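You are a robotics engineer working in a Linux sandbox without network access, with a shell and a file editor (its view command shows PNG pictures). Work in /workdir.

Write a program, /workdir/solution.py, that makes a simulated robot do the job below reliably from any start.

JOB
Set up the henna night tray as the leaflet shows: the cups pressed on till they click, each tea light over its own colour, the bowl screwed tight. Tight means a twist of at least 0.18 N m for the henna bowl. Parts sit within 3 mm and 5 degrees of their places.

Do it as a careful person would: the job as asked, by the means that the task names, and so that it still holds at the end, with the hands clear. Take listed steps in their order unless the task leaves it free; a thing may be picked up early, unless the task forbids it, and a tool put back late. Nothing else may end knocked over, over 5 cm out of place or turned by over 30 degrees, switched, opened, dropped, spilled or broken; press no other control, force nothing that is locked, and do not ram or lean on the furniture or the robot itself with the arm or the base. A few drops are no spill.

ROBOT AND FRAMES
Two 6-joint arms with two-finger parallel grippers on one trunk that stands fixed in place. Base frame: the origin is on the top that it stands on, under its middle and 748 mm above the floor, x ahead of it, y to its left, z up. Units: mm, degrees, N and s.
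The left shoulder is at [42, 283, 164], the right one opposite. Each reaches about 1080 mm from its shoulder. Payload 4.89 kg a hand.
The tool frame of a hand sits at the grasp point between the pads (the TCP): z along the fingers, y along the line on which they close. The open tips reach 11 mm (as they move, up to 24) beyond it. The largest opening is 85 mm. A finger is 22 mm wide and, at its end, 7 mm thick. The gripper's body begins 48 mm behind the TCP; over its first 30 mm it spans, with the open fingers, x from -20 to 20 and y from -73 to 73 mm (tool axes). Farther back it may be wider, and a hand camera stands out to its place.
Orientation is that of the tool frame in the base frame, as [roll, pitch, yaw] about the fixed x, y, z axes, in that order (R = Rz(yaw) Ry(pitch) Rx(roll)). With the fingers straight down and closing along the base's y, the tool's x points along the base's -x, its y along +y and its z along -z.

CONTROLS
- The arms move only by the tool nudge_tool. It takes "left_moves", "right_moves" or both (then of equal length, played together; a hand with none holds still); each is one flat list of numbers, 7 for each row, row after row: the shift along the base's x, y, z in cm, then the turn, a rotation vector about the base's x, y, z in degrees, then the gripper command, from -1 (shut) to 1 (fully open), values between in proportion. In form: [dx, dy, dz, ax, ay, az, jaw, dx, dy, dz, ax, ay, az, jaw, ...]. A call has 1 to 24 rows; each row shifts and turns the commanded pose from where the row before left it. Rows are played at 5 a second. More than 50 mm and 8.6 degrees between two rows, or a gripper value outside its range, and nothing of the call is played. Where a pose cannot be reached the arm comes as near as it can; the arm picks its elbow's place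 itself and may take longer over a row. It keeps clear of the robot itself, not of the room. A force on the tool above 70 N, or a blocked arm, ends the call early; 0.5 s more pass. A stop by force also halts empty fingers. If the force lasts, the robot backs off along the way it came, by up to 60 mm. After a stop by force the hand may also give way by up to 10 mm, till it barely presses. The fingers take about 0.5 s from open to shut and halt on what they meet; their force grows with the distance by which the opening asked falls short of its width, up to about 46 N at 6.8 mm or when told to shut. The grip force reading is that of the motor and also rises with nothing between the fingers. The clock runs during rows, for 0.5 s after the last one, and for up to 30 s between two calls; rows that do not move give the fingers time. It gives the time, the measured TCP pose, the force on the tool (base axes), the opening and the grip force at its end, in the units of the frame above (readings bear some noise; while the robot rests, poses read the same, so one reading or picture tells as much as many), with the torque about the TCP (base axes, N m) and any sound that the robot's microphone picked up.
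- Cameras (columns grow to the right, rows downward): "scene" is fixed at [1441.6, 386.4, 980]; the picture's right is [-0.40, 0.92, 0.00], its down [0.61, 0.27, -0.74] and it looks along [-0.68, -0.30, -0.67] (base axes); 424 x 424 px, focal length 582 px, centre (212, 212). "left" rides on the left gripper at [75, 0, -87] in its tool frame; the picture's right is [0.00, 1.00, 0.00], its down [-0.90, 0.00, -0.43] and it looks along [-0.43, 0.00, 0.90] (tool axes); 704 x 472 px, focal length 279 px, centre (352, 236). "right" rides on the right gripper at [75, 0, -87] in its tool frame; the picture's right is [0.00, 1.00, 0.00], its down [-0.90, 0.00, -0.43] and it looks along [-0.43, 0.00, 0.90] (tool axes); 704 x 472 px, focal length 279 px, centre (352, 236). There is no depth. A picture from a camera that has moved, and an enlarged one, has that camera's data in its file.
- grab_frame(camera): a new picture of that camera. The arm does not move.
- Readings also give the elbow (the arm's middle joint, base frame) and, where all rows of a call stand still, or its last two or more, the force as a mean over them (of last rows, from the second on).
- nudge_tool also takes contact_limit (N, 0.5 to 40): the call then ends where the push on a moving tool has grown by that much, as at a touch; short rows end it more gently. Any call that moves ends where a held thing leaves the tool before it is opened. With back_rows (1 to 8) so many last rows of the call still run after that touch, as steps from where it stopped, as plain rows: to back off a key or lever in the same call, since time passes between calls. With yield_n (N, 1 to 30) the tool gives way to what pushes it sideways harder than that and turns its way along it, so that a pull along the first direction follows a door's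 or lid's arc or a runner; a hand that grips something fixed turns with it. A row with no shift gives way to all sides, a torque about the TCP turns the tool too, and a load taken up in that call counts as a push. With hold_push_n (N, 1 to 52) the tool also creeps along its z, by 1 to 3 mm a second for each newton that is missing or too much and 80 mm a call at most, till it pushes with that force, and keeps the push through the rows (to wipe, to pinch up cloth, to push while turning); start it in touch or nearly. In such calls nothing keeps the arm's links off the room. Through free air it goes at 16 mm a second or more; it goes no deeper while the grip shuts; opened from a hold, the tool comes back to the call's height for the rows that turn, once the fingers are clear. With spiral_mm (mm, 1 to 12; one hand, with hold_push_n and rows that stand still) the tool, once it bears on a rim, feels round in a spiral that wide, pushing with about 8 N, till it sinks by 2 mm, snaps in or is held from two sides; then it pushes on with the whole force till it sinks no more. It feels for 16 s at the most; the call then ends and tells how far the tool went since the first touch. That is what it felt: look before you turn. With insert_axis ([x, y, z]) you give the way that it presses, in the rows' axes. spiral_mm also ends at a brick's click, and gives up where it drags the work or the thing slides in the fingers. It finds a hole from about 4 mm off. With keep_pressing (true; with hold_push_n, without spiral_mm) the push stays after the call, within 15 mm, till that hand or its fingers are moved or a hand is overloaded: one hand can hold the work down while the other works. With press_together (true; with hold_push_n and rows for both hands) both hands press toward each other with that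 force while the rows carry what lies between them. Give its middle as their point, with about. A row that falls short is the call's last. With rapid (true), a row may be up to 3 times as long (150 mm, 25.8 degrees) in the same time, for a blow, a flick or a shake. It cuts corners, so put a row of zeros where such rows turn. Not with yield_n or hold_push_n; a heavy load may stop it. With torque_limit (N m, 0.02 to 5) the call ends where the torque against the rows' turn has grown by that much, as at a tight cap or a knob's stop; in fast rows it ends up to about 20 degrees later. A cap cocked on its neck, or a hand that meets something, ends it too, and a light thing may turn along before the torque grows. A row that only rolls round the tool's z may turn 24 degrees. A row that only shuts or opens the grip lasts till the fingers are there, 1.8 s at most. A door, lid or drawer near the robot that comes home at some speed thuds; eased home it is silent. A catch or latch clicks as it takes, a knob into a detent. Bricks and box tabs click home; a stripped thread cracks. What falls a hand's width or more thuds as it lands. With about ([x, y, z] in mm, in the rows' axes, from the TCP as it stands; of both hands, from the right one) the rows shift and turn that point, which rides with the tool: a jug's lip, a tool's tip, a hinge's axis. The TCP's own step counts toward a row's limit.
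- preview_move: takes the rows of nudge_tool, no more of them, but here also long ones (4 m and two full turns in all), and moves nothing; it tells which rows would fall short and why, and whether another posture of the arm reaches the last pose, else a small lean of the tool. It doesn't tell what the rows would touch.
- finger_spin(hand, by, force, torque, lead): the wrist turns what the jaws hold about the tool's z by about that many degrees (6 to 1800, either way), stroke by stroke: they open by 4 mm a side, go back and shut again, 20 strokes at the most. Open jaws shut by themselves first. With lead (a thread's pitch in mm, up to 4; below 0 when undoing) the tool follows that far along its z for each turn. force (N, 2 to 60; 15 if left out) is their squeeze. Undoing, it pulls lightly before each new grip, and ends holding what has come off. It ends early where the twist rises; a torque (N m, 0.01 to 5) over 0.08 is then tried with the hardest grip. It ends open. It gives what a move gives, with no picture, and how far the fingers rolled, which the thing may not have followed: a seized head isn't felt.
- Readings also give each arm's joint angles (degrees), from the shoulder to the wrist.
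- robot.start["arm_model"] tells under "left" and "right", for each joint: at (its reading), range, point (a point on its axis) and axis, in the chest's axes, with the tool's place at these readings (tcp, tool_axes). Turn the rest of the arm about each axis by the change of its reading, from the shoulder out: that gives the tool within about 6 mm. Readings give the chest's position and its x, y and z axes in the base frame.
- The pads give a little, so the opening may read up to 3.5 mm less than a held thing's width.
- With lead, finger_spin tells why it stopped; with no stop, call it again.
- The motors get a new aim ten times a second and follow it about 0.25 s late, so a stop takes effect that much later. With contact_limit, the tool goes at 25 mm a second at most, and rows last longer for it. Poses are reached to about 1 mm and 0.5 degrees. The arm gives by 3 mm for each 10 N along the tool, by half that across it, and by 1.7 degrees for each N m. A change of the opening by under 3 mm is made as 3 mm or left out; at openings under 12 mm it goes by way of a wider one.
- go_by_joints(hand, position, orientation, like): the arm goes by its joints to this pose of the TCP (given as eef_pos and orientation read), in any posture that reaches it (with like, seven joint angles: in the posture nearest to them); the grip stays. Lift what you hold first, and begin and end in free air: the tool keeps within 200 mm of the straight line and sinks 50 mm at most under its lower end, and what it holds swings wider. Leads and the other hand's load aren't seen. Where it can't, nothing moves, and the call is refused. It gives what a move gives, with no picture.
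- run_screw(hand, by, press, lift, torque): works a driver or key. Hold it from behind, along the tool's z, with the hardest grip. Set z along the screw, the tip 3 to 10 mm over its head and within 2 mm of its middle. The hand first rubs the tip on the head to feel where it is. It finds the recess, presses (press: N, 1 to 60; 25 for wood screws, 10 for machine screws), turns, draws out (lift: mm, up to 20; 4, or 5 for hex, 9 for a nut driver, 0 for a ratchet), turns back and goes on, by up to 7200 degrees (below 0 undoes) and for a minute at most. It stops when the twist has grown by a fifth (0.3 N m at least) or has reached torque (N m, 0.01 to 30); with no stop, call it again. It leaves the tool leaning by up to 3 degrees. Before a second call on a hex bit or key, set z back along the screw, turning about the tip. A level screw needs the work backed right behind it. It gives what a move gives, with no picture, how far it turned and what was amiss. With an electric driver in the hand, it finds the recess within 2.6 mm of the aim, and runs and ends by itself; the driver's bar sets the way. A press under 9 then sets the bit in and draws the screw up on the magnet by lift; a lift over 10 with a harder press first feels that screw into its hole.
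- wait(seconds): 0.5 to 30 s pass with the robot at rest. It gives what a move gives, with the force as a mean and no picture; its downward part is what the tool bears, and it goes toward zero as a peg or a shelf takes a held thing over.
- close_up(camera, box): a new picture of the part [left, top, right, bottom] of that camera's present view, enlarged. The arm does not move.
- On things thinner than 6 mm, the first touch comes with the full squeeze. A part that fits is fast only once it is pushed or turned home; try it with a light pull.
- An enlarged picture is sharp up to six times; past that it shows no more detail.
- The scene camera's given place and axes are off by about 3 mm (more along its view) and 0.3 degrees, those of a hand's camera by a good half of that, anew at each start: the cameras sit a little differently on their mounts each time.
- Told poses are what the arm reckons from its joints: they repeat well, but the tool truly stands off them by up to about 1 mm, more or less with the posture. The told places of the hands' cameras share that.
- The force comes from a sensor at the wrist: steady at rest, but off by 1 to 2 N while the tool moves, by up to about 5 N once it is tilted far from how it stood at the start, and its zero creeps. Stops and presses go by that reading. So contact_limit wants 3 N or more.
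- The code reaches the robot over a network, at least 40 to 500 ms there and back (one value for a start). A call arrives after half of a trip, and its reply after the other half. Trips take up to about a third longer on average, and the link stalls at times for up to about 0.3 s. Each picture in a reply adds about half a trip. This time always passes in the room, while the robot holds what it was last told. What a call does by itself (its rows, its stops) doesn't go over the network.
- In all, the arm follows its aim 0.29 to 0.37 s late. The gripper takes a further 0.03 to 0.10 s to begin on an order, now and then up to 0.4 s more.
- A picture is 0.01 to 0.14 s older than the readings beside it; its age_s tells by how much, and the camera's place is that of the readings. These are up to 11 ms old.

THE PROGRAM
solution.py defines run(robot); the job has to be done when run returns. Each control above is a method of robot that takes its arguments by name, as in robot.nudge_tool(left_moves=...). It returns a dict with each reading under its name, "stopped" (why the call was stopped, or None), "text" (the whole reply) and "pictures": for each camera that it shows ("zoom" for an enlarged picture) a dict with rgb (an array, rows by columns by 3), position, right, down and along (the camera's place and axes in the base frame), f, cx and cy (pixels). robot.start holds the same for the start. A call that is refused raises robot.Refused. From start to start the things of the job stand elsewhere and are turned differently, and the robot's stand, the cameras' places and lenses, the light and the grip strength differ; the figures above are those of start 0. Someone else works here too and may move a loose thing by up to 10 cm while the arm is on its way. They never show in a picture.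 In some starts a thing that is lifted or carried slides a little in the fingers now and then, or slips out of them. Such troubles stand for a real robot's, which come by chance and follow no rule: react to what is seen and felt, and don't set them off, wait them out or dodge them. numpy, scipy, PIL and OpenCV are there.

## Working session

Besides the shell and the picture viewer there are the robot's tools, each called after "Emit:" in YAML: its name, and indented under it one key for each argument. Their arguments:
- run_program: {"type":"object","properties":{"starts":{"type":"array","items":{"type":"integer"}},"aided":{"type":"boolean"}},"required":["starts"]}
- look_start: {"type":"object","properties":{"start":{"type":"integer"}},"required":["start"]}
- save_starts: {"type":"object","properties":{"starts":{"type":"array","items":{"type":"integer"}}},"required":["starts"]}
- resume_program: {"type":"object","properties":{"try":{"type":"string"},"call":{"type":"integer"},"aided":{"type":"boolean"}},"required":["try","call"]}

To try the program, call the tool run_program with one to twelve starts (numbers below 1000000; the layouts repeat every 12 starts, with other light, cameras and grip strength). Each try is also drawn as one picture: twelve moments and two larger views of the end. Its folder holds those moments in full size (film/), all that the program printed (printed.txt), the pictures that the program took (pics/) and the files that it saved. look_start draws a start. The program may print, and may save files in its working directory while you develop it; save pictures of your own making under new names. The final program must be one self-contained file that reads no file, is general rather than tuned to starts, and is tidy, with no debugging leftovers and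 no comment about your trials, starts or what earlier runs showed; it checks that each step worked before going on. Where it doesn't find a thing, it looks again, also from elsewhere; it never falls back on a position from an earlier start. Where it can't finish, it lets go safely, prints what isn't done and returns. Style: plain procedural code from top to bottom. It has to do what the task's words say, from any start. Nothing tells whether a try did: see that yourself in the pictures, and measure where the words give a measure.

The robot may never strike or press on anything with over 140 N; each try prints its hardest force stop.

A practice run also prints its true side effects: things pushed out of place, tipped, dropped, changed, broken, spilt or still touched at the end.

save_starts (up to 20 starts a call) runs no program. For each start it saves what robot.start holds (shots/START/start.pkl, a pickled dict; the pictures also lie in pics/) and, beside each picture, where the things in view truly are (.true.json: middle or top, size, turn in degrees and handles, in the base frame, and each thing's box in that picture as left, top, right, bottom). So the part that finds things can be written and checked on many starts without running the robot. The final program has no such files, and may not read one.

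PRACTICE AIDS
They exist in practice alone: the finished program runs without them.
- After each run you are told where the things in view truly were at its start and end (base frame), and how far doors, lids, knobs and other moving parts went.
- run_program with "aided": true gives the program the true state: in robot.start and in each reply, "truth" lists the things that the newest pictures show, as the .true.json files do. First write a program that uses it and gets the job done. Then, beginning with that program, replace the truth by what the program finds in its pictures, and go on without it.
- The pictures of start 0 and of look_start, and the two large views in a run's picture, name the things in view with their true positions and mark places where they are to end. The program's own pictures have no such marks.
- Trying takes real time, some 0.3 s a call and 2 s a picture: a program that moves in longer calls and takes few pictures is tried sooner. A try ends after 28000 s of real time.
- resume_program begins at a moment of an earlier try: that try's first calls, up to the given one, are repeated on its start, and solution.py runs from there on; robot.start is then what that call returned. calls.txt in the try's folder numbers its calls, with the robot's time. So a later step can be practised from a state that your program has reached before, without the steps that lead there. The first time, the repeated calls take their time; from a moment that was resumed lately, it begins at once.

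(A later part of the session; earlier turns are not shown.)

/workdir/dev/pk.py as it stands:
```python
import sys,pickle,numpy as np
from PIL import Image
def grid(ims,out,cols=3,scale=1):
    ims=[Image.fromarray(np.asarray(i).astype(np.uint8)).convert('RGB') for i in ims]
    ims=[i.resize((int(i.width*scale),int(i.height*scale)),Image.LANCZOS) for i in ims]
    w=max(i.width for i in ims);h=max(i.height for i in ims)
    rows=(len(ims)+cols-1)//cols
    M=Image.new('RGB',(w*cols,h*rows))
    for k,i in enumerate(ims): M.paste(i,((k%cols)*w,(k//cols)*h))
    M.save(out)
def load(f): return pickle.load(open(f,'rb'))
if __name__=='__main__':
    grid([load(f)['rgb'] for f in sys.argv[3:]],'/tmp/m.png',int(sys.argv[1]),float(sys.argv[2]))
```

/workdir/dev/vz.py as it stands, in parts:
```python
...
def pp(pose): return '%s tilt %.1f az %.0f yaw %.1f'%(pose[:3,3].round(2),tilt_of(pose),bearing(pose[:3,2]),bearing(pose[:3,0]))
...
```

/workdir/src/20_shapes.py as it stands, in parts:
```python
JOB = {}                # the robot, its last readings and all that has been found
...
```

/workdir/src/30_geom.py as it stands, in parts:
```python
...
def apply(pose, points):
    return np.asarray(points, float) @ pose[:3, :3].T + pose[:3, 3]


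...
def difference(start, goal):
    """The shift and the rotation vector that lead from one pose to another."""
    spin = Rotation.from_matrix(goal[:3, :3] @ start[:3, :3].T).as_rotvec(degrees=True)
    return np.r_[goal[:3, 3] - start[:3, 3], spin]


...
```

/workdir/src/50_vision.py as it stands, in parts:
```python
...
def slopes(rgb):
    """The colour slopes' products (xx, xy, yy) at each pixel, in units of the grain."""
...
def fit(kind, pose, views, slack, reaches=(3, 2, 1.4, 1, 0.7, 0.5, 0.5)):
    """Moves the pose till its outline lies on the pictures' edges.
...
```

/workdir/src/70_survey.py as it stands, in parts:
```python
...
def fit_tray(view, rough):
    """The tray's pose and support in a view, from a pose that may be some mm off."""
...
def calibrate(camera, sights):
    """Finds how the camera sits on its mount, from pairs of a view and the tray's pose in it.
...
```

```bash
cd /workdir && cat src/64_move.py src/66_look.py src/70_survey.py src/90_run.py
```

```text
# ---------------------------------------------------------------- moving

class Setback(Exception):
    """A step went otherwise than planned."""


def command(control, **arguments):
    reply = getattr(JOB["robot"], control)(**arguments)
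    if "left_eef_pos" in reply:
        JOB["reading"] = reply
    return reply


def reading(hand, name):
    return np.array(JOB["reading"][f"{hand}_{name}"], float)


def tool_pose(hand):
    pose = shift(*reading(hand, "eef_pos"))
    pose[:3, :3] = Rotation.from_euler("xyz", reading(hand, "orientation"), degrees=True).as_matrix()
    return pose


def joints_now(hand):
    return np.delete(reading(hand, "joint angles"), 2)


def held_by(hand):
    return next((p for p in JOB["parts"] if p["state"] == "held" and p["hand"] == hand), None)


def rows_for(hand, poses):
    jaw = JOB["jaw"][hand] / 42.5 - 1
    steps = [difference(a, b) / (10, 10, 10, 1, 1, 1) for a, b in zip([JOB["aim"][hand], *poses], poses)]
    return {f"{hand}_moves": [float(number) for step in steps for number in (*step, jaw)]}


def play(hand, poses, **options):
    """Leads the tool through the poses, a row each, and keeps track of the commanded pose."""
    for first in range(0, len(poses), 24):
        batch = poses[first:first + 24]
        reply = command("nudge_tool", **rows_for(hand, batch), **options)
        miss = difference(batch[-1], tool_pose(hand))
        if reply["stopped"] or np.abs(miss).max() > 2.5:
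            JOB["aim"][hand] = tool_pose(hand)
        else:
            JOB["aim"][hand] = nudged(batch[-1], 0.3 * miss, batch[-1][:3, 3])
        if reply["stopped"] or np.abs(miss).max() > 8:
            break
    return reply


def glide(hand, goal, step=20.0, **options):
    """Moves the tool in a straight line, by step mm a row at most."""
    start = JOB["aim"][hand]
    way = difference(start, goal)
    count = int(max(np.linalg.norm(way[:3]) / step, np.linalg.norm(way[3:]) / 6)) + 1
    return play(hand, [nudged(start, way * (k + 1) / count, start[:3, 3]) for k in range(count)], **options)


def set_jaw(hand, width):
    JOB["jaw"][hand] = float(np.clip(width, 0, 85))
    return play(hand, [JOB["aim"][hand]])


def leg(hand, start, goal, straight):
    """Closely spaced poses to the goal, led by the joints or with the TCP on a straight line."""
    first, last = joints_for(hand, start, 4), joints_for(hand, goal)
    if first is None or last is None:
        return None
    shares = np.linspace(0, 1, 9)
    for _ in range(2):
        poses = [link_frames(hand, first + share * (last - first))[3] for share in shares]
        if straight:
            poses = [placed(start[:3, 3] + share * (goal - start)[:3, 3], pose)
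                     for share, pose in zip(shares, poses)]
        if len(shares) == 9:
            steps = np.array([difference(a, b) for a, b in zip(poses, poses[1:])]).reshape(-1, 2, 3)
            shares = np.linspace(0, 1, int(8 * (np.linalg.norm(steps, axis=2) / (15, 3.8)).max()) + 2)
    return poses[1:]


def load_balls(kind, grip):
    """A held part in the tool's frame, with some room round it."""
    model = MODELS[kind]
    points = np.vstack([model["edges"][::4, :3], model["flanks"][::4, :3]])
    return np.c_[apply(grip, points), np.full(len(points), 8)]


def find_path(room, hand, start, goal, width, load=None):
    """The legs of a clear way from start to goal, the lowest that is found, or None."""
    def routes():
        low = max(start[2, 3], goal[2, 3])
        for height in np.arange(low, max(low + 1, 480), 20):
            ends = [shift(z=height - pose[2, 3]) @ pose for pose in (start, goal)]
            yield from ((ends, straight) for straight in (True, False))
        random = np.random.default_rng(0)
        for _ in range(150):
            ends = [shift(*random.normal(0, 15, 2), random.uniform(0, 200)) @ pose
                    @ shift(z=-random.uniform(0, 60)) if pose[2, 3] < 400 else pose for pose in (start, goal)]
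            middle = (joints_for(hand, start, 4) + joints_for(hand, goal)) / 2 + random.normal(0, 10, 6)
            yield [ends[0], link_frames(hand, middle)[3], ends[1]], False

    def spare(pose):
        return clearance(room, hand, pose, width, load)

    def is_clear(pose):
        nearness = [room_there - 1 + max(0, np.linalg.norm((pose - end)[:3, 3]) - 60) / 25
                    for end, room_there in at_ends]
        return spare(pose) >= min(6, *nearness)

    at_ends = [(start, max(spare(start), -15)), (goal, spare(goal))]
    if at_ends[1][1] < -3 or joints_for(hand, start, 4) is None:
        return None
    for corners, straight in routes():
        legs, stops = [], [start, *corners, goal]
        for a, b in zip(stops, stops[1:]):
            if np.abs(difference(a, b)).max() > 0.01:
                legs.append(leg(hand, a, b, straight or a is start or b is goal))
                if legs[-1] is None or not all(map(is_clear, legs[-1])):
                    break
        else:
            return legs
    return None


def travel(hand, goal):
    """Takes the tool, with what it holds, to the goal by a clear way."""
    part = held_by(hand)
    load = load_balls(part["kind"], part["grip"]) if part else None
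    width = max(float(reading(hand, "width")), JOB["jaw"][hand])
    legs = find_path(surroundings(hand), hand, JOB["aim"][hand], goal, width, load)
    if legs is None:
        raise Setback(f"no clear way for the {hand} hand")
    poses = [JOB["aim"][hand]]
    for points in legs:
        for pose, following in zip(points, points[1:]):
            step = np.linalg.norm(difference(poses[-1], following).reshape(2, 3), axis=1)
            if step[0] > (32 if part else 48) or step[1] > 8.3:
                poses.append(pose)
        poses += [points[-1]] * 2
    reply = play(hand, poses[1:] or [goal])
    if reply["stopped"] or np.abs(difference(goal, tool_pose(hand))).max() > 4:
        raise Setback(f"the {hand} hand did not arrive ({reply['stopped']})")


def rest_joints(hand):
    """The arm stretched upward, its shoulder turned from the mats as far as the leaflet allows."""
    room, now = surroundings(hand), joints_now(hand)[0]
    best = (-np.inf, now)
    for step in (-5, 5):
        for pan in np.arange(now, 100 if step > 0 else -145, step):
            upper = arm_balls(hand, (pan, -10, 30, 20, 90, 0), 0)[1]
            if block_gap(room, upper) < 8 and pan != now:
                break
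            shoulder = apply(link_frames(hand, (pan, 0, 0, 0, 0, 0))[0], (0, 150, 0))
            away = min([380] + [apart(shoulder, mat[0][:3, 3]) for mat in JOB["mats"]])
            best = max(best, (away + 2 * min(block_gap(room, upper), 20) - 0.2 * abs(pan - 20), pan))
    return np.array([best[1], -10, 30, 20, 90, 0])


def park(hand):
    rest = link_frames(hand, rest_joints(hand))[3]
    if np.linalg.norm((rest - JOB["aim"][hand])[:3, 3]) > 30:
        travel(hand, rest)


def raise_hand(hand):
    """Lifts the hand over all on the table by the forearm alone."""
    pan, lift, bend, _, _, roll = joints_now(hand)
    bend = np.clip(60 - lift, 25, bend)
    glide(hand, link_frames(hand, (pan, lift, bend, lift + bend, 90, roll))[3], 40)


# ---------------------------------------------------------------- taking pictures

def finger_boxes(width):
    """The corners of the boxes that the hand's own camera sees of the gripper."""
    inner, tip = width / 2 - 0.5, tip_reach(width) + 0.5
    boxes = [((-12, inner, -50), (12, inner + 9, tip)), ((-10, inner, -50), (10, inner + 19, tip - 6)),
             ((-20, inner, -70), (20, inner + 33, tip - 42)), ((-40, 0, -70), (20, 60, -48))]
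    return [np.array(list(itertools.product(*zip(*box)))) * (1, side, 1) for box in boxes for side in (-1, 1)]


def robot_bodies(camera, joints=None):
    """The robot as convex sets of points, for what it hides from this camera."""
    ball = unit(np.array([way for way in itertools.product((-1, 0, 1), repeat=3) if any(way)]))
    rods, bodies = [MAST[4:]], []
    for hand in HANDS:
        own, width = hand == camera, float(reading(hand, "width"))
        angles = joints if own and joints is not None else joints_now(hand)
        rods += arm_balls(hand, angles, width)[1:4 if own else 6]
        if own:
            bodies += [apply(link_frames(hand, angles)[3], box) for box in finger_boxes(width)]
    return bodies + [row[:3] + row[3] * ball for row in np.vstack(rods)]


def blank_view(camera, eye=None):
    """What the camera's whole picture would cover, now or from another place."""
    lens = JOB["robot"].start["pictures"][camera]
    if eye is None:
        eye = told_place(lens) if camera == "scene" else tool_pose(camera) @ HAND_CAMERA
    return {"eye": eye @ JOB["mount"][camera], "f": lens["f"], "middle": np.array([lens["cx"], lens["cy"]]),
            "clear": np.ones(lens["rgb"].shape[:2], np.uint8)}


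def told_place(picture):
    pose = shift(*picture["position"])
    axes = np.column_stack([picture["right"], picture["down"], picture["along"]])
    pose[:3, :3] = Rotation.from_matrix(axes).as_matrix()
    return pose


def look(camera, middle=None, radius=0.0):
    """A new view from the camera, enlarged to a ball of this radius round the middle."""
    whole = blank_view(camera)
    size, share = np.array(whole["clear"].shape[::-1]), 1.0
    if middle is not None:
        depth = max((middle - whole["eye"][:3, 3]) @ whole["eye"][:3, 2], 1)
        share = max(2 * radius * whole["f"] / depth / size[1], 1 / 6)
    if share > 0.9:
        picture = command("grab_frame", camera=camera)["pictures"][camera]
    else:
        corner = np.clip(project(whole, middle) - share * size / 2, 0, (1 - share) * size)
        box = [round(number) for number in (*corner, *(corner + share * size))]
        picture = command("close_up", camera=camera, box=box)["pictures"]["zoom"]
    rgb, told = np.ascontiguousarray(picture["rgb"]), told_place(picture)
    view = {"camera": camera, "rgb": rgb, "slopes": slopes(rgb), "told": told,
            "eye": told @ JOB["mount"][camera], "f": picture["f"],
            "middle": np.array([picture["cx"], picture["cy"]]) - 0.5,
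            "clear": np.pad(np.ones(np.subtract(rgb.shape[:2], 6), np.uint8), 3)}
    return screened(view, robot_bodies(camera))


# ---------------------------------------------------------------- the tray, the leaflet, the mats

LEVEL = (20, 20, 10, 1e-3, 1e-3, 10)     # the slack of a thing that is known to stand level


def spot_tray(view, middle, half):
    """The tray's rough pose from its colours, and how well they agree (0 to 1)."""
    points, rgb, _ = overhead(view, middle, half, 3)
    span = np.arange(-129, 130, 3)
    x, y = np.meshgrid(span, span)

    def share(colour, where):
        return cv2.filter2D(masks[colour], -1, np.float32(where / where.sum()), borderType=cv2.BORDER_CONSTANT)

    masks = {colour: np.float32(has_colour(rgb, colour)) for colour in ("pink", "green", "yellow")}
    best = (None, -1.0)
    for yaw in bearing(JOB["tray"][:3, 0]) + np.arange(-90, 90, 3):
        reach = [np.hypot(x - peg[0], y - peg[1]) for peg in PEG_RING * np.array([heading(yaw + 45 + 90 * k) for k in range(4)])]
        ring = (np.abs(np.hypot(x, y) - 102) < 24) & (np.min(reach, axis=0) > 36)
        score = (share("pink", np.minimum(reach[0], reach[2]) < 33)
                 + share("green", np.minimum(reach[1], reach[3]) < 33) + share("yellow", ring)) / 3
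        if score.max() > best[1]:
            best = shift(*points.reshape(-1, 3)[score.argmax()]) @ turn(z=yaw), score.max()
    return best


def fit_tray(view, rough):
    """The tray's pose and support in a view, from a pose that may be some mm off."""
    eye, best = view["eye"][:3, 3], (rough, 0.0)
    nearer = unit(eye - rough[:3, 3])
    for rise, yaw, x, y in itertools.product((0, 8, -8), (0, 2.5, -2.5), (0, 4, -4), (0, 4, -4)):
        start = shift(*(rise * nearer + (x, y, 0))) @ rough @ turn(z=yaw)
        best = max(best, fit("tray", start, [view], LEVEL, (5, 4, 3, 3, 2, 1.5, 1, 0.7)), key=lambda r: r[1])
        if best[1] > 0.7:
            break
    return best


def spot_leaflet(views):
    """The leaflet's rough pose: where, facing the tray, paper best fills its outline."""
    inside, outside = (leaflet_edges(inset, 40)[:, :3] for inset in (10, -10))
    papers = [cv2.blur(np.where(view["clear"], np.float32(has_colour(view["rgb"], "paper")) - 0.5, 0), (3, 3))
              for view in views]
    places = np.array(list(itertools.product(range(-250, 251, 10), range(120, 380, 8), [0])))
    foot, best = JOB["tray"] @ shift(z=-FLOOR), (None, -np.inf)
    for yaw in range(0, 360, 3):
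        facing = foot @ turn(z=yaw)
        score = sum(sign * sample(paper, project(view, apply(facing, places[:, None] + border))).mean(axis=1)
                    for view, paper in zip(views, papers) for sign, border in ((1, inside), (-1, outside)))
        if score.max() > best[1]:
            best = facing @ shift(*places[score.argmax()]), score.max()
    return best[0]


def find_leaflet(views):
    pose, _ = fit("leaflet", spot_leaflet(views), views, (8, 8, 1e-3, 1e-3, 1e-3, 3), (10, 8, 6, 4, 3, 2))
    sheet = pose @ turn(x=LEAFLET_SLOPE) @ shift(y=LEAFLET_HEIGHT / 2)
    JOB["leaflet"] = pose
    JOB["fixtures"]["leaflet"] = block(-3, 1, 0, LEAFLET_WIDTH / 2 + 2, LEAFLET_HEIGHT / 2 + 2, sheet)


def find_mats(view):
    """The blue mats near the tray, as blocks."""
    middle = apply(JOB["tray"], (0, 0, MAT - FLOOR))
    points, rgb, seen = overhead(view, middle, 560, 2)
    blue = ndimage.binary_opening(has_colour(cv2.blur(rgb, (3, 3)), "blue") & seen, iterations=3)
    labels, count = ndimage.label(ndimage.binary_closing(blue, iterations=3))
    mats = []
    for patch in sorted((labels == k + 1 for k in range(count)), key=np.sum, reverse=True):
        (x, y), sides, yaw = cv2.minAreaRect(np.float32(points[patch][:, :2]))
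        if patch.sum() > 3000 and apart((x, y), middle) < 450 and len(mats) < 2:
            mats.append(block(0, MAT, 0, sides[0] / 2 + 5, sides[1] / 2 + 5, shift(x, y, JOB["table"]) @ turn(z=yaw)))
    JOB["mats"] = mats
    JOB["fixtures"].update(enumerate(mats))


def set_tray(pose):
    """Takes up a new pose of the tray; the parts that are set on it go along."""
    for part in JOB["parts"]:
        if part["state"] == "set":
            part["pose"] = pose @ np.linalg.inv(JOB["tray"]) @ part["pose"]
    JOB["tray"] = pose


def calibrate(camera, sights):
    """Finds how the camera sits on its mount, from pairs of a view and the tray's pose in it.

    The hands' cameras also settle where the tray is; the scene camera has to agree with that.
    """
    tray, marks = JOB["tray"], MODELS["tray"]["edges"][::12, :3]
    slack = (*[1e-2] * 6, 3, 3, 5, 0.3, 0.3, 0.3) if camera == "scene" else (*LEVEL, 2, 2, 2.5, 0.15, 0.15, 0.15)
    seen = [(view["told"], apply(np.linalg.inv(view["eye"]) @ pose, marks)) for view, pose in sights]

    def unpack(numbers):
        numbers = numbers * slack
        return nudged(tray, numbers[:6], tray[:3, 3]), shift(*numbers[6:9]) @ turn(*numbers[9:])

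    def misses(numbers):
        pose, mount = unpack(numbers)
        return np.r_[np.ravel([apply(told @ mount, local) - apply(pose, marks) for told, local in seen]), numbers]

    result = least_squares(misses, np.zeros(12), diff_step=1e-4)
    if np.sqrt(np.mean(result.fun[:-12] ** 2)) > 1.2:
        raise Setback(f"the {camera} camera's sights of the tray disagree")
    pose, JOB["mount"][camera] = unpack(result.x)
    set_tray(pose)
    JOB["table"] = pose[2, 3] - FLOOR


def calibrate_hand(hand):
    """Looks at the tray with the hand turned and leaning in several ways."""
    park(OTHER[hand])
    sights = []
    for swing, lean in ((-95, 0), (-30, 22), (30, -22), (95, 0)):
        middle = JOB["tray"][:3, 3]
        yaw = bearing(apply(MIRROR[hand], SHOULDER) - middle) + swing
        room = surroundings(hand)
        poses = (shift(*middle) @ turn(*share * lean * JOB["leaflet"][:3, 1]) @ pointing_down((0, 0, height), yaw) @ shift(-25)
                 for share in (1, 0.6, 0) for height in (160, 200, 260))
        pose = next((pose for pose in poses if clearance(room, hand, pose, 85) > 12), None)
        if pose is None:
            continue
        travel(hand, pose)
        view = look(hand)
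        tray, borne = fit_tray(view, spot_tray(view, middle, 300)[0])
        if borne > 0.5:
            set_tray(tray)
            sights.append((view, tray))
    if len(sights) < 2:
        raise Setback(f"the {hand} camera did not get a good sight of the tray")
    calibrate(hand, sights)


def calibrate_scene():
    middle = JOB["tray"][:3, 3]
    view = look("scene", middle, 150)
    tray, borne = fit_tray(view, spot_tray(view, middle, 200)[0])
    if borne < 0.4:
        raise Setback("the scene camera did not get a good sight of the tray")
    calibrate("scene", [(view, tray)])


def get_bearings():
    """Finds the tray, the leaflet and the mats, and calibrates the three cameras."""
    JOB["jaw"] = dict.fromkeys(HANDS, 85.0)
    for hand in HANDS:
        raise_hand(hand)
    views = [look(camera) for camera in ("scene", *HANDS)]
    JOB["tray"], agreement = max((spot_tray(view, np.array([450, 0, 0]), 600) for view in views),
                                 key=lambda result: result[1])
    if agreement < 0.3:
        raise Setback("the tray is not in sight")
    JOB["table"] = JOB["tray"][2, 3] - FLOOR
    find_leaflet(views)
    hands = sorted(HANDS, key=lambda hand: -apart(apply(MIRROR[hand], SHOULDER), JOB["leaflet"][:3, 3]))
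    calibrate_hand(hands[0])
    park(hands[0])
    calibrate_scene()
    scene = look("scene")
    find_leaflet([scene, *views[1:]])
    find_mats(scene)
    calibrate_hand(hands[1])


def viewpoints(middle, radius, height):
    """Poses from which a hand's camera overlooks a round patch, with the share that it sees."""
    span = np.linspace(-radius, radius, 9)
    spots = middle + np.array([(x, y, 0) for x in span for y in span if np.hypot(x, y) <= radius])
    for hand in HANDS:
        room = surroundings(hand, other_joints=rest_joints(OTHER[hand]))
        for yaw, aside in itertools.product(range(0, 360, 30), ((0, 0), (0, 90), (0, -90), (-70, 0))):
            pose = pointing_down(middle + height * UP, yaw) @ shift(*aside)
            if clearance(room, hand, pose, 85) > 8:
                view = screened(blank_view(hand, pose @ HAND_CAMERA), robot_bodies(hand, joints_for(hand, pose)))
                yield hand, pose, in_sight(view, spots).mean()


def overlook(middle, radius, height=240):
    """Views of a round patch: two from a hand's camera at different places, and the scene's."""
    options, views, eyes = list(viewpoints(middle, 0.85 * radius, height)), [], []

    def merit(option):
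        hand, pose, share = option
        spread = min([140] + [apart((pose @ HAND_CAMERA)[:3, 3], eye) for eye in eyes])
        effort = np.abs(joints_for(hand, pose) - joints_now(hand)) @ (1, 1, 1, 0, 0, 0.3)
        return share + spread / 300 - effort / 1500

    while options and len(views) < 2:
        hand, pose, _ = options.pop(int(np.argmax([merit(option) for option in options])))
        park(OTHER[hand])
        JOB["jaw"][hand] = 85.0
        travel(hand, pose)
        views.append(look(hand, middle, radius))
        eyes.append(views[-1]["eye"][:3, 3])
    return views + [look("scene", middle, radius)]


def begin(robot):
    JOB.clear()
    JOB.update(robot=robot, reading=robot.start, parts=[], mats=[], fixtures={}, tray=np.eye(4),
               mount={camera: np.eye(4) for camera in ("scene", *HANDS)})
    JOB["aim"] = {hand: tool_pose(hand) for hand in HANDS}
```

```bash
cd /workdir && cat dev/hooks.py dev/exp_survey.py dev/vz.py tr.py mont.py
```

```text
# ======== dev hooks
import pickle as _pk, time as _time, sys as _sys, traceback as _tb
_D={'n':0,'v':0,'t0':_time.time(),'log':None}
np.set_printoptions(suppress=True,linewidth=200,precision=2)
def pp(pose): return '%s t%.1f/%.0f y%.1f'%(pose[:3,3].round(1).tolist(),tilt_of(pose),bearing(pose[:3,2]),bearing(pose[:3,0]))
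def log(*a):
    if _D['log'] is None: _D['log']=open('log.txt','w',buffering=1)
    print('[%d v%d %.0fs r%.0f]'%(_D['n'],_D['v'],JOB.get('reading',{}).get('time_s',0),_time.time()-_D['t0']),*a,file=_D['log'])
def _short(x):
    if isinstance(x,np.ndarray): return pp(x) if x.shape==(4,4) else (str(x.round(2).tolist()) if x.size<9 else 'arr')
    if isinstance(x,dict): return ('v%d'%x.get('id',-1) if 'rgb' in x else '<%s %s %s %s>'%(x['kind'],x.get('colour') or '',x.get('state'),pp(x['pose'])) if 'kind' in x else 'reply' if 'text' in x else '{'+', '.join(f'{k}:{_short(v)}' for k,v in list(x.items())[:8])+'}')
    if isinstance(x,(list,tuple)): return '('+', '.join(map(_short,x[:8]))+')'
    if isinstance(x,(float,np.floating)): return '%.2f'%x
    if callable(x): return x.__name__
    return str(x)
def _state(): return {k:v for k,v in JOB.items() if k not in('robot',)}
_command=command
def command(control,**kw):
    _D['n']+=1
    r=_command(control,**kw)
    if 'left_eef_pos' in r:
        h=kw.get('hand') or ('left' if 'left_moves' in kw else 'right' if 'right_moves' in kw else _D.get('h','left')); _D['h']=h
        extra=[l[:230] for l in r['text'].split('\n') if not l.startswith(('time_s','left_','right_','chest','left joints','right joints'))]
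        extra=[l.replace('the force on the tool changed by as much as was asked','TOUCH').replace("; the commanded pose now lies on the row's line, as far along as the tool got",'') for l in extra]
        log('   .',control[:6],h[0],len(kw.get(h+'_moves',[]))//7,{k:v for k,v in kw.items() if 'moves' not in k and k!='hand'} or '',r[h+'_eef_pos'],r[h+'_orientation'],'F',r[h+'_contact_force'],'Mz',r[h+'_moment'][2],'w',r[h+'_width'],r[h+'_finger_force'],extra or '')
    return r
_look=look
def look(*a,**kw):
    v=_look(*a,**kw); _D['v']+=1; v['id']=_D['v']
    d={k:x for k,x in v.items() if k not in('slopes','rgb','clear')}
    d['png']=cv2.imencode('.png',v['rgb'])[1]; d['cpng']=cv2.imencode('.png',v['clear'])[1]; d['job']=_state(); d['call']=_D['n']
    _pk.dump(d,open('v%03d.pk'%_D['v'],'wb'))
    return v
def _wrap(name):
    f=globals().get(name)
    if f is None: return
    def g(*a,**kw):
        if name in _ENTER: log('>',name,_short(a))
        try: r=f(*a,**kw)
        except Exception as e:
            if not getattr(e,'_logged',0): log('!!',name,repr(e), '' if isinstance(e,Setback) else _tb.format_exc()); e._logged=1
            raise
        if r is not None or name not in _ENTER: log('=',name,_short(a),'->',_short(r))
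        return r
    g.__name__=name
    globals()[name]=g
_ENTER='calibrate_hand overlook pick set_aside mount_part press_cup screw_bowl seek let_go put_back'.split()
for _n in _ENTER+'spot_tray fit_tray calibrate travel_ choose_grasp measure measure_grip measure_tray seat_error detect is_seated'.split(): _wrap(_n)
def run(robot):
    begin(robot)
    try:
        get_bearings()
        log('mounts',{k:difference(np.eye(4),v).round(2).tolist() for k,v in JOB['mount'].items()},pp(JOB['tray']),'leaflet',pp(JOB['leaflet']),_short(JOB['mats']))
        for mat in sorted(JOB['mats'],key=lambda m:min(apart(m[0][:3,3],apply(MIRROR[h],SHOULDER))+JOB['aim'][h][2,3] for h in HANDS)):
            overlook(mat[0][:3,3],210)
    except Exception as e:
        log(_tb.format_exc()); print(repr(e))
    _pk.dump(robot.start.get('truth'),open('truth.pk','wb'))
import sys,glob,pickle,types
import numpy as np, cv2
from pk import grid,load
np.set_printoptions(suppress=True,linewidth=200,precision=2)
exec(compile(''.join(open(f).read() for f in sorted(glob.glob('/workdir/src/*.py'))),'all','exec'),globals())
def draw(view,kind,pose,im=None,reach=.8):
    im=np.ascontiguousarray(view['rgb']).copy() if im is None else im
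    P,N,g,px,_=match_edges(view,kind,pose,reach)
    for q,gg in zip(project(view,P),g):
        cv2.circle(im,tuple((q*16).round().astype(int).tolist()),20,(0,255,255) if abs(gg)<.3+.6*px else (255,255,255),-1,cv2.LINE_AA,4)
    return im
def pp(pose): return '%s tilt %.1f az %.0f yaw %.1f'%(pose[:3,3].round(2),tilt_of(pose),bearing(pose[:3,2]),bearing(pose[:3,0]))
def resid(kind,pose,views):
    out={}
    for v in views:
        P,N,g,px,_=match_edges(v,kind,pose,1.0); L=apply(np.linalg.inv(pose),P); n=N@pose[:3,:3]
        for l,nn,gg in zip(L,n,g):
            r=np.hypot(*l[:2])
            if np.isfinite(gg): out.setdefault((round(r,1),round(l[2],1)),[]).append((nn[:2]@l[:2]/r,nn[2],gg))
    for k,v in out.items():
        v=np.array(v)
        if len(v)>12:
            w=np.ones(len(v))
            for i in range(8):
                s=np.linalg.lstsq(np.r_[v[:,:2]*w[:,None],np.eye(2)*.3],np.r_[v[:,2]*w,0,0],rcond=None)[0]; e=v[:,:2]@s-v[:,2]; w=1/(1+(e/.15)**2)**.5
            print('   ',tuple(map(float,k)),len(v),'dr,dz',s,'res %.2f'%np.median(abs(e)))
import json,pickle,sys
for s in sys.argv[1:]:
    T={}
    for c in ['scene','left','right']:
        d=json.load(open(f'shots/{s}/pics/000_{c}.true.json'))
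        for t in d['things']: T[(t['name'],tuple(t['centre']))]=t
    p=pickle.load(open(f'shots/{s}/start.pkl','rb'))
    print(s,'L%d'%(int(s)%12),p['left_eef_pos'],p['right_eef_pos'],p['pictures']['scene']['position'],p['pictures']['scene']['f'])
    print('   ','; '.join(f"{t['name'].split()[-1]} {[int(v) for v in t['centre']]}"+(f" y{t['yaw']:.0f}" if t['name'] in('henna tray','cone carrier') else '')+(f" TILT{t['tilt']}" if t['tilt'] else '') for k,t in sorted(T.items())))
import sys
from PIL import Image
def mont(fs,out,cols=3,scale=1):
    ims=[Image.open(f).convert('RGB') for f in fs]
    ims=[i.resize((int(i.width*scale),int(i.height*scale)),Image.LANCZOS) for i in ims]
    w=max(i.width for i in ims);h=max(i.height for i in ims)
    rows=(len(ims)+cols-1)//cols
    M=Image.new('RGB',(w*cols,h*rows))
    for k,i in enumerate(ims): M.paste(i,((k%cols)*w,(k//cols)*h))
    M.save(out)
if __name__=='__main__':
    mont(sys.argv[4:],sys.argv[1],int(sys.argv[2]),float(sys.argv[3]))
```

View /workdir/start0/pics/000_scene.png

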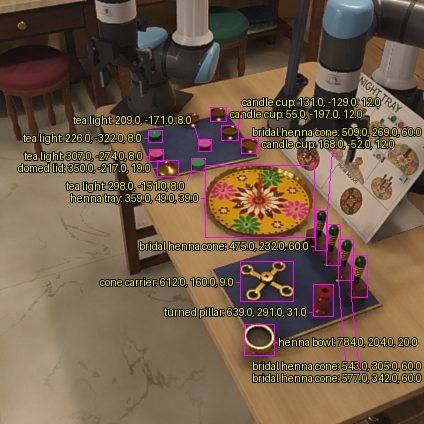

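```bash
cd /workdir && ls runs runs/007_start15 shots && cat runs/007_start15/log.txt | cut -c1-220 && cat dev/pk.py
```

```text
runs:
002_start11
004_start15
005_start15
006_start8
007_start15

runs/007_start15:
calls.txt
film
film.png
log.txt
pics
printed.txt
solution.py
truth.pk
v001.pk
v002.pk
v003.pk
v004.pk
v005.pk
v006.pk
v007.pk
v008.pk
v009.pk
v010.pk
v011.pk
v012.pk
v013.pk
v014.pk
v015.pk
v016.pk
v017.pk
v018.pk
v019.pk

shots:
0
1
10
11
13
14
15
21
23
4
5
6
7
8
[1 v0 2s r1]    . nudge_ l 7  [465.1, 230.9, 543.3] [-180.0, 0.1, 180.0] F [0.0, -0.2, -0.2] Mz 0.01 w 85.2 0.0 
[2 v0 4s r2]    . nudge_ r 6  [468.2, -217.0, 542.3] [180.0, 0.1, -180.0] F [0.0, 0.5, -0.2] Mz 0.0 w 85.2 0.0 
[5 v3 4s r6] = spot_tray (v1, [450, 0, 0], 600) -> ([480.0, 24.0, 0.0] t0.0/0 y-90.0, 0.74)
[5 v3 4s r8] = spot_tray (v2, [450, 0, 0], 600) -> ([483.0, 21.0, 0.0] t0.0/0 y-90.0, 0.79)
[5 v3 4s r10] = spot_tray (v3, [450, 0, 0], 600) -> ([486.0, 21.0, 0.0] t0.0/0 y-90.0, 0.76)
[5 v3 4s r13] > calibrate_hand (right)
[6 v3 16s r18]    . nudge_ l 11  [156.5, 235.1, 709.0] [-180.0, 0.1, 157.6] F [-0.4, -0.2, -0.1] Mz -0.02 w 85.2 0.0 
[7 v3 21s r21]    . nudge_ r 19  [499.6, 2.7, 160.0] [-179.9, 0.1, 131.1] F [0.1, 0.3, 0.7] Mz 0.01 w 85.2 0.1 
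[8 v4 21s r22] = spot_tray (v4, [483.0, 21.0, 0.0], 300) -> ([486.0, 24.0, 0.0] t0.0/0 y-90.0, 0.62)
[8 v4 21s r22] = fit_tray (v4, [486.0, 24.0, 0.0] t0.0/0 y-90.0) -> ([485.0, 23.5, -3.6] t0.0/-14 y-90.5, 0.85)
[9 v4 25s r24]    . nudge_ r 13  [516.4, 88.5, 140.6] [-159.6, -8.6, -165.4] F [0.0, 0.4, -0.5] Mz 0.05 w 85.2 0.1 
[10 v5 25s r25] = spot_tray (v5, [485.0, 23.46, -3.57], 300) -> ([485.0, 23.5, -3.6] t0.0/0 y-90.5, 0.68)
[10 v5 25s r25] = fit_tray (v5, [485.0, 23.5, -3.6] t0.0/0 y-90.5) -> ([485.2, 23.6, -3.5] t0.0/52 y-90.5, 0.87)
[11 v5 29s r27]    . nudge_ r 14  [483.6, -13.9, 154.3] [177.5, 21.9, -104.3] F [0.6, 0.8, 1.4] Mz 0.0 w 85.2 0.1 
[12 v6 29s r28] = spot_tray (v6, [485.21, 23.58, -3.49], 300) -> ([485.2, 29.6, -3.5] t0.0/0 y-90.5, 0.74)
[12 v6 29s r28] = fit_tray (v6, [485.2, 29.6, -3.5] t0.0/0 y-90.5) -> ([484.7, 26.2, -2.8] t0.0/34 y-90.5, 0.89)
[13 v6 33s r30]    . nudge_ r 13  [465.1, 42.1, 157.0] [179.7, 0.2, -38.5] F [0.5, 0.2, 0.2] Mz 0.01 w 85.2 0.1 
[14 v7 33s r31] = spot_tray (v7, [484.74, 26.16, -2.77], 300) -> ([481.7, 23.2, -2.8] t0.0/0 y-90.5, 0.67)
[14 v7 33s r31] = fit_tray (v7, [481.7, 23.2, -2.8] t0.0/0 y-90.5) -> ([483.5, 25.2, -3.4] t0.0/148 y-90.5, 0.88)
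[14 v7 33s r31] = calibrate (right, ((v4, [485.0, 23.5, -3.6] t0.0/-14 y-90.5), (v5, [485.2, 23.6, -3.5] t0.0/52 y-90.5), (v6, [484.7, 26.2, -2.8] t0.0/34 y-90.5), (v7, [483.5, 25.2, -3.4] t0.0/148 y-90.5))) -> None
[15 v7 39s r35]    . nudge_ r 24  [161.0, -237.7, 708.1] [179.7, -0.1, -158.9] F [0.1, 0.9, 0.1] Mz 0.01 w 85.2 0.0 
[16 v8 39s r35] = spot_tray (v8, [484.29, 24.34, -1.07], 200) -> ([479.3, 25.3, -1.1] t0.0/0 y-90.5, 0.72)
[16 v8 39s r36] = fit_tray (v8, [479.3, 25.3, -1.1] t0.0/0 y-90.5) -> ([480.6, 27.2, 2.3] t0.0/160 y-90.5, 0.90)
[16 v8 39s r36] = calibrate (scene, ((v8, [480.6, 27.2, 2.3] t0.0/160 y-90.5))) -> None
[17 v9 39s r39] > calibrate_hand (left)
[18 v9 48s r43]    . nudge_ l 23  [466.3, 8.1, 158.6] [-179.8, -0.1, 41.9] F [-1.0, -0.4, 1.0] Mz 0.0 w 85.2 0.1 
[19 v10 48s r44] = spot_tray (v10, [484.29, 24.34, -1.07], 300) -> ([481.3, 24.3, -1.1] t0.0/0 y-90.5, 0.72)
[19 v10 48s r44] = fit_tray (v10, [481.3, 24.3, -1.1] t0.0/0 y-90.5) -> ([483.3, 25.5, -0.1] t0.0/-10 y-90.4, 0.88)
[20 v10 52s r46]    . nudge_ l 13  [498.5, 63.0, 156.7] [-170.9, 19.9, 108.6] F [-0.7, -0.3, 0.2] Mz 0.07 w 85.2 0.0 
[21 v11 52s r47] = spot_tray (v11, [483.33, 25.51, -0.11], 300) -> ([483.3, 25.5, -0.1] t0.0/0 y-90.4, 0.70)
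[21 v11 52s r47] = fit_tray (v11, [483.3, 25.5, -0.1] t0.0/0 y-90.4) -> ([482.4, 24.8, -0.5] t0.0/5 y-90.3, 0.88)
[22 v11 56s r49]    . nudge_ l 14  [499.4, -40.3, 146.9] [158.2, -2.2, 167.3] F [0.3, -0.3, 0.7] Mz -0.01 w 85.2 0.0 
[23 v12 56s r50] = spot_tray (v12, [482.44, 24.78, -0.49], 300) -> ([482.4, 21.8, -0.5] t0.0/0 y-90.3, 0.72)
[23 v12 56s r50] = fit_tray (v12, [482.4, 21.8, -0.5] t0.0/0 y-90.3) -> ([483.1, 22.7, -1.1] t0.0/93 y-90.3, 0.86)
[24 v12 60s r52]    . nudge_ l 13  [498.5, 42.5, 158.9] [179.8, -0.1, -128.3] F [-0.3, -1.0, 0.3] Mz -0.01 w 85.2 0.1 
[25 v13 60s r53] = spot_tray (v13, [483.06, 22.66, -1.12], 300) -> ([486.1, 22.7, -1.1] t0.0/0 y-90.3, 0.67)
[25 v13 60s r53] = fit_tray (v13, [486.1, 22.7, -1.1] t0.0/0 y-90.3) -> ([484.5, 22.6, -0.5] t0.0/67 y-90.4, 0.86)
[25 v13 60s r53] = calibrate (left, ((v10, [483.3, 25.5, -0.1] t0.0/-10 y-90.4), (v11, [482.4, 24.8, -0.5] t0.0/5 y-90.3), (v12, [483.1, 22.7, -1.1] t0.0/93 y-90.3), (v13, [484.5, 22.6, -0.5] t0.0/67 y-90.4))) -> None
[25 v13 60s r53] mounts {'scene': [-3.78, 2.0, 1.68, -0.05, -0.04, 0.06], 'left': [1.37, 0.07, 1.27, 0.0, 0.0, -0.01], 'right': [0.08, 0.05, -2.63, 0.0, 0.0, 0.0]} [483.9, 24.1, -1.5] t0.0/67 y-90.3 leaflet [292.4, 113.1
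[25 v13 60s r53] > overlook ([506.17, 318.6, -2.47], 210)
[26 v13 64s r56]    . nudge_ l 11  [505.5, 319.0, 237.5] [-179.9, 0.0, -120.1] F [0.3, -0.6, 0.1] Mz 0.02 w 85.2 0.0 
[28 v14 70s r59]    . nudge_ l 24  [506.1, 318.4, 237.4] [-179.9, 0.1, 60.0] F [-0.6, 0.0, -0.2] Mz 0.0 w 85.2 0.0 
[29 v14 71s r60]    . nudge_ l 1  [506.1, 318.4, 237.4] [-180.0, 0.1, 60.1] F [-0.2, -0.1, -0.1] Mz 0.0 w 85.2 0.1 
[31 v16 71s r61] = overlook ([506.17, 318.6, -2.47], 210) -> (v14, v15, v16)
[31 v16 71s r61] > overlook ([483.42, -260.25, -2.47], 210)
[32 v16 76s r64]    . nudge_ l 21  [162.5, 238.2, 708.5] [-180.0, 0.1, 159.3] F [0.5, -1.4, 0.5] Mz 0.0 w 85.2 0.1 
[33 v16 81s r67]    . nudge_ r 19  [483.8, -260.5, 237.0] [-179.9, -0.1, -150.1] F [0.4, 0.2, 0.1] Mz 0.02 w 85.2 0.0 
[35 v17 86s r70]    . nudge_ r 23  [484.0, -260.6, 237.3] [-179.8, -0.1, 59.8] F [0.0, 0.2, 0.3] Mz 0.01 w 85.2 0.1 
[37 v19 86s r71] = overlook ([483.42, -260.25, -2.47], 210) -> (v17, v18, v19)
import sys,pickle,numpy as np
from PIL import Image
def grid(ims,out,cols=3,scale=1):
    ims=[Image.fromarray(np.asarray(i).astype(np.uint8)).convert('RGB') for i in ims]
    ims=[i.resize((int(i.width*scale),int(i.height*scale)),Image.LANCZOS) for i in ims]
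    w=max(i.width for i in ims);h=max(i.height for i in ims)
    rows=(len(ims)+cols-1)//cols
    M=Image.new('RGB',(w*cols,h*rows))
    for k,i in enumerate(ims): M.paste(i,((k%cols)*w,(k//cols)*h))
    M.save(out)
def load(f): return pickle.load(open(f,'rb'))
if __name__=='__main__':
    grid([load(f)['rgb'] for f in sys.argv[3:]],'/tmp/m.png',int(sys.argv[1]),float(sys.argv[2]))
```

```bash
cd /workdir && cat >> dev/vz.py <<'E'
def rundir(run): return sorted(glob.glob('/workdir/runs/%03d_*'%run))[0]
def lv(run,n,job=True):
    d=load('%s/v%03d.pk'%(rundir(run),n))
    d['rgb']=cv2.imdecode(d['png'],-1); d['clear']=cv2.imdecode(d['cpng'],-1); d['slopes']=slopes(d['rgb'])
    if job: JOB.update(d['job'])
    return d
E
python3 - <<'E'
import re
p='/workdir/src/70_survey.py'
s=open(p).read()
s=s.replace("""    seen = [(view["told"], apply(np.linalg.inv(view["eye"]) @ pose, marks)) for view, pose in sights]
""","""    seen = [(view["told"], apply(np.linalg.inv(view["eye"]) @ fit("tray", pose, [view], FREE, (1, 0.7, 0.5, 0.5))[0], marks))
            for view, pose in sights]
""")
s=s.replace("""LEVEL = (20, 20, 10, 1e-3, 1e-3, 10)     # the slack of a thing that is known to stand level
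""","""LEVEL = (20, 20, 10, 1e-3, 1e-3, 10)     # the slack of a thing that is known to stand level
FREE = (20, 20, 10, 10, 10, 10)
""")
s=s.replace(", diff_step=1e-4","")
open(p,'w').write(s)
E
cat > /tmp/t.py <<'E'
from vz import *
for cam,ids in (('right',(4,5,6,7)),('left',(10,11,12,13))):
    V=[lv(7,i) for i in ids]
    S=[(v,fit_tray(v,JOB['tray'])[0]) for v in V]
    for v,p in S: print(pp(fit('tray',p,[v],FREE,(1,.7,.5,.5))[0]))
    calibrate(cam,S); print(cam,difference(np.eye(4),JOB['mount'][cam]),pp(JOB['tray']))
E
./py /tmp/t.py
```

```text
[485.03  23.46  -3.51] tilt 0.1 az -16 yaw -90.5
[485.23  23.6   -3.51] tilt 0.1 az 52 yaw -90.5
[484.77  26.11  -2.65] tilt 0.2 az 34 yaw -90.5
[483.47  25.17  -3.37] tilt 0.1 az 150 yaw -90.5
right [-0.01 -0.36 -2.65 -0.08  0.03 -0.05] [484.31  24.32  -1.11] tilt 0.0 az 22 yaw -90.4
[483.39  25.49  -0.15] tilt 0.2 az -17 yaw -90.4
[482.5   24.76  -0.54] tilt 0.2 az 14 yaw -90.4
[483.04  22.68  -1.08] tilt 0.1 az 92 yaw -90.4
[484.53  22.69  -0.49] tilt 0.2 az 76 yaw -90.4
left [ 0.91  0.01  1.25 -0.02  0.08  0.09] [483.9   24.1   -1.52] tilt 0.0 az 36 yaw -90.4
```

```bash
cd /workdir && python3 - <<'E'
p='/workdir/src/70_survey.py'
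s=open(p).read()
s=s.replace("for told, local in seen]), numbers]","for told, local in seen]), 0.4 * numbers]")
open(p,'w').write(s)
E
./py /tmp/t.py | grep -E "^(left|right)"; ./mk dev/hooks.py dev/exp_survey.py
```

```text
right [-0.12 -0.42 -2.68 -0.1   0.08 -0.13] [484.31  24.32  -1.09] tilt 0.0 az 10 yaw -90.3
left [ 0.94 -0.02  1.26 -0.02  0.06  0.15] [483.9   24.1   -1.53] tilt 0.0 az 33 yaw -90.5
1008 solution.py
```

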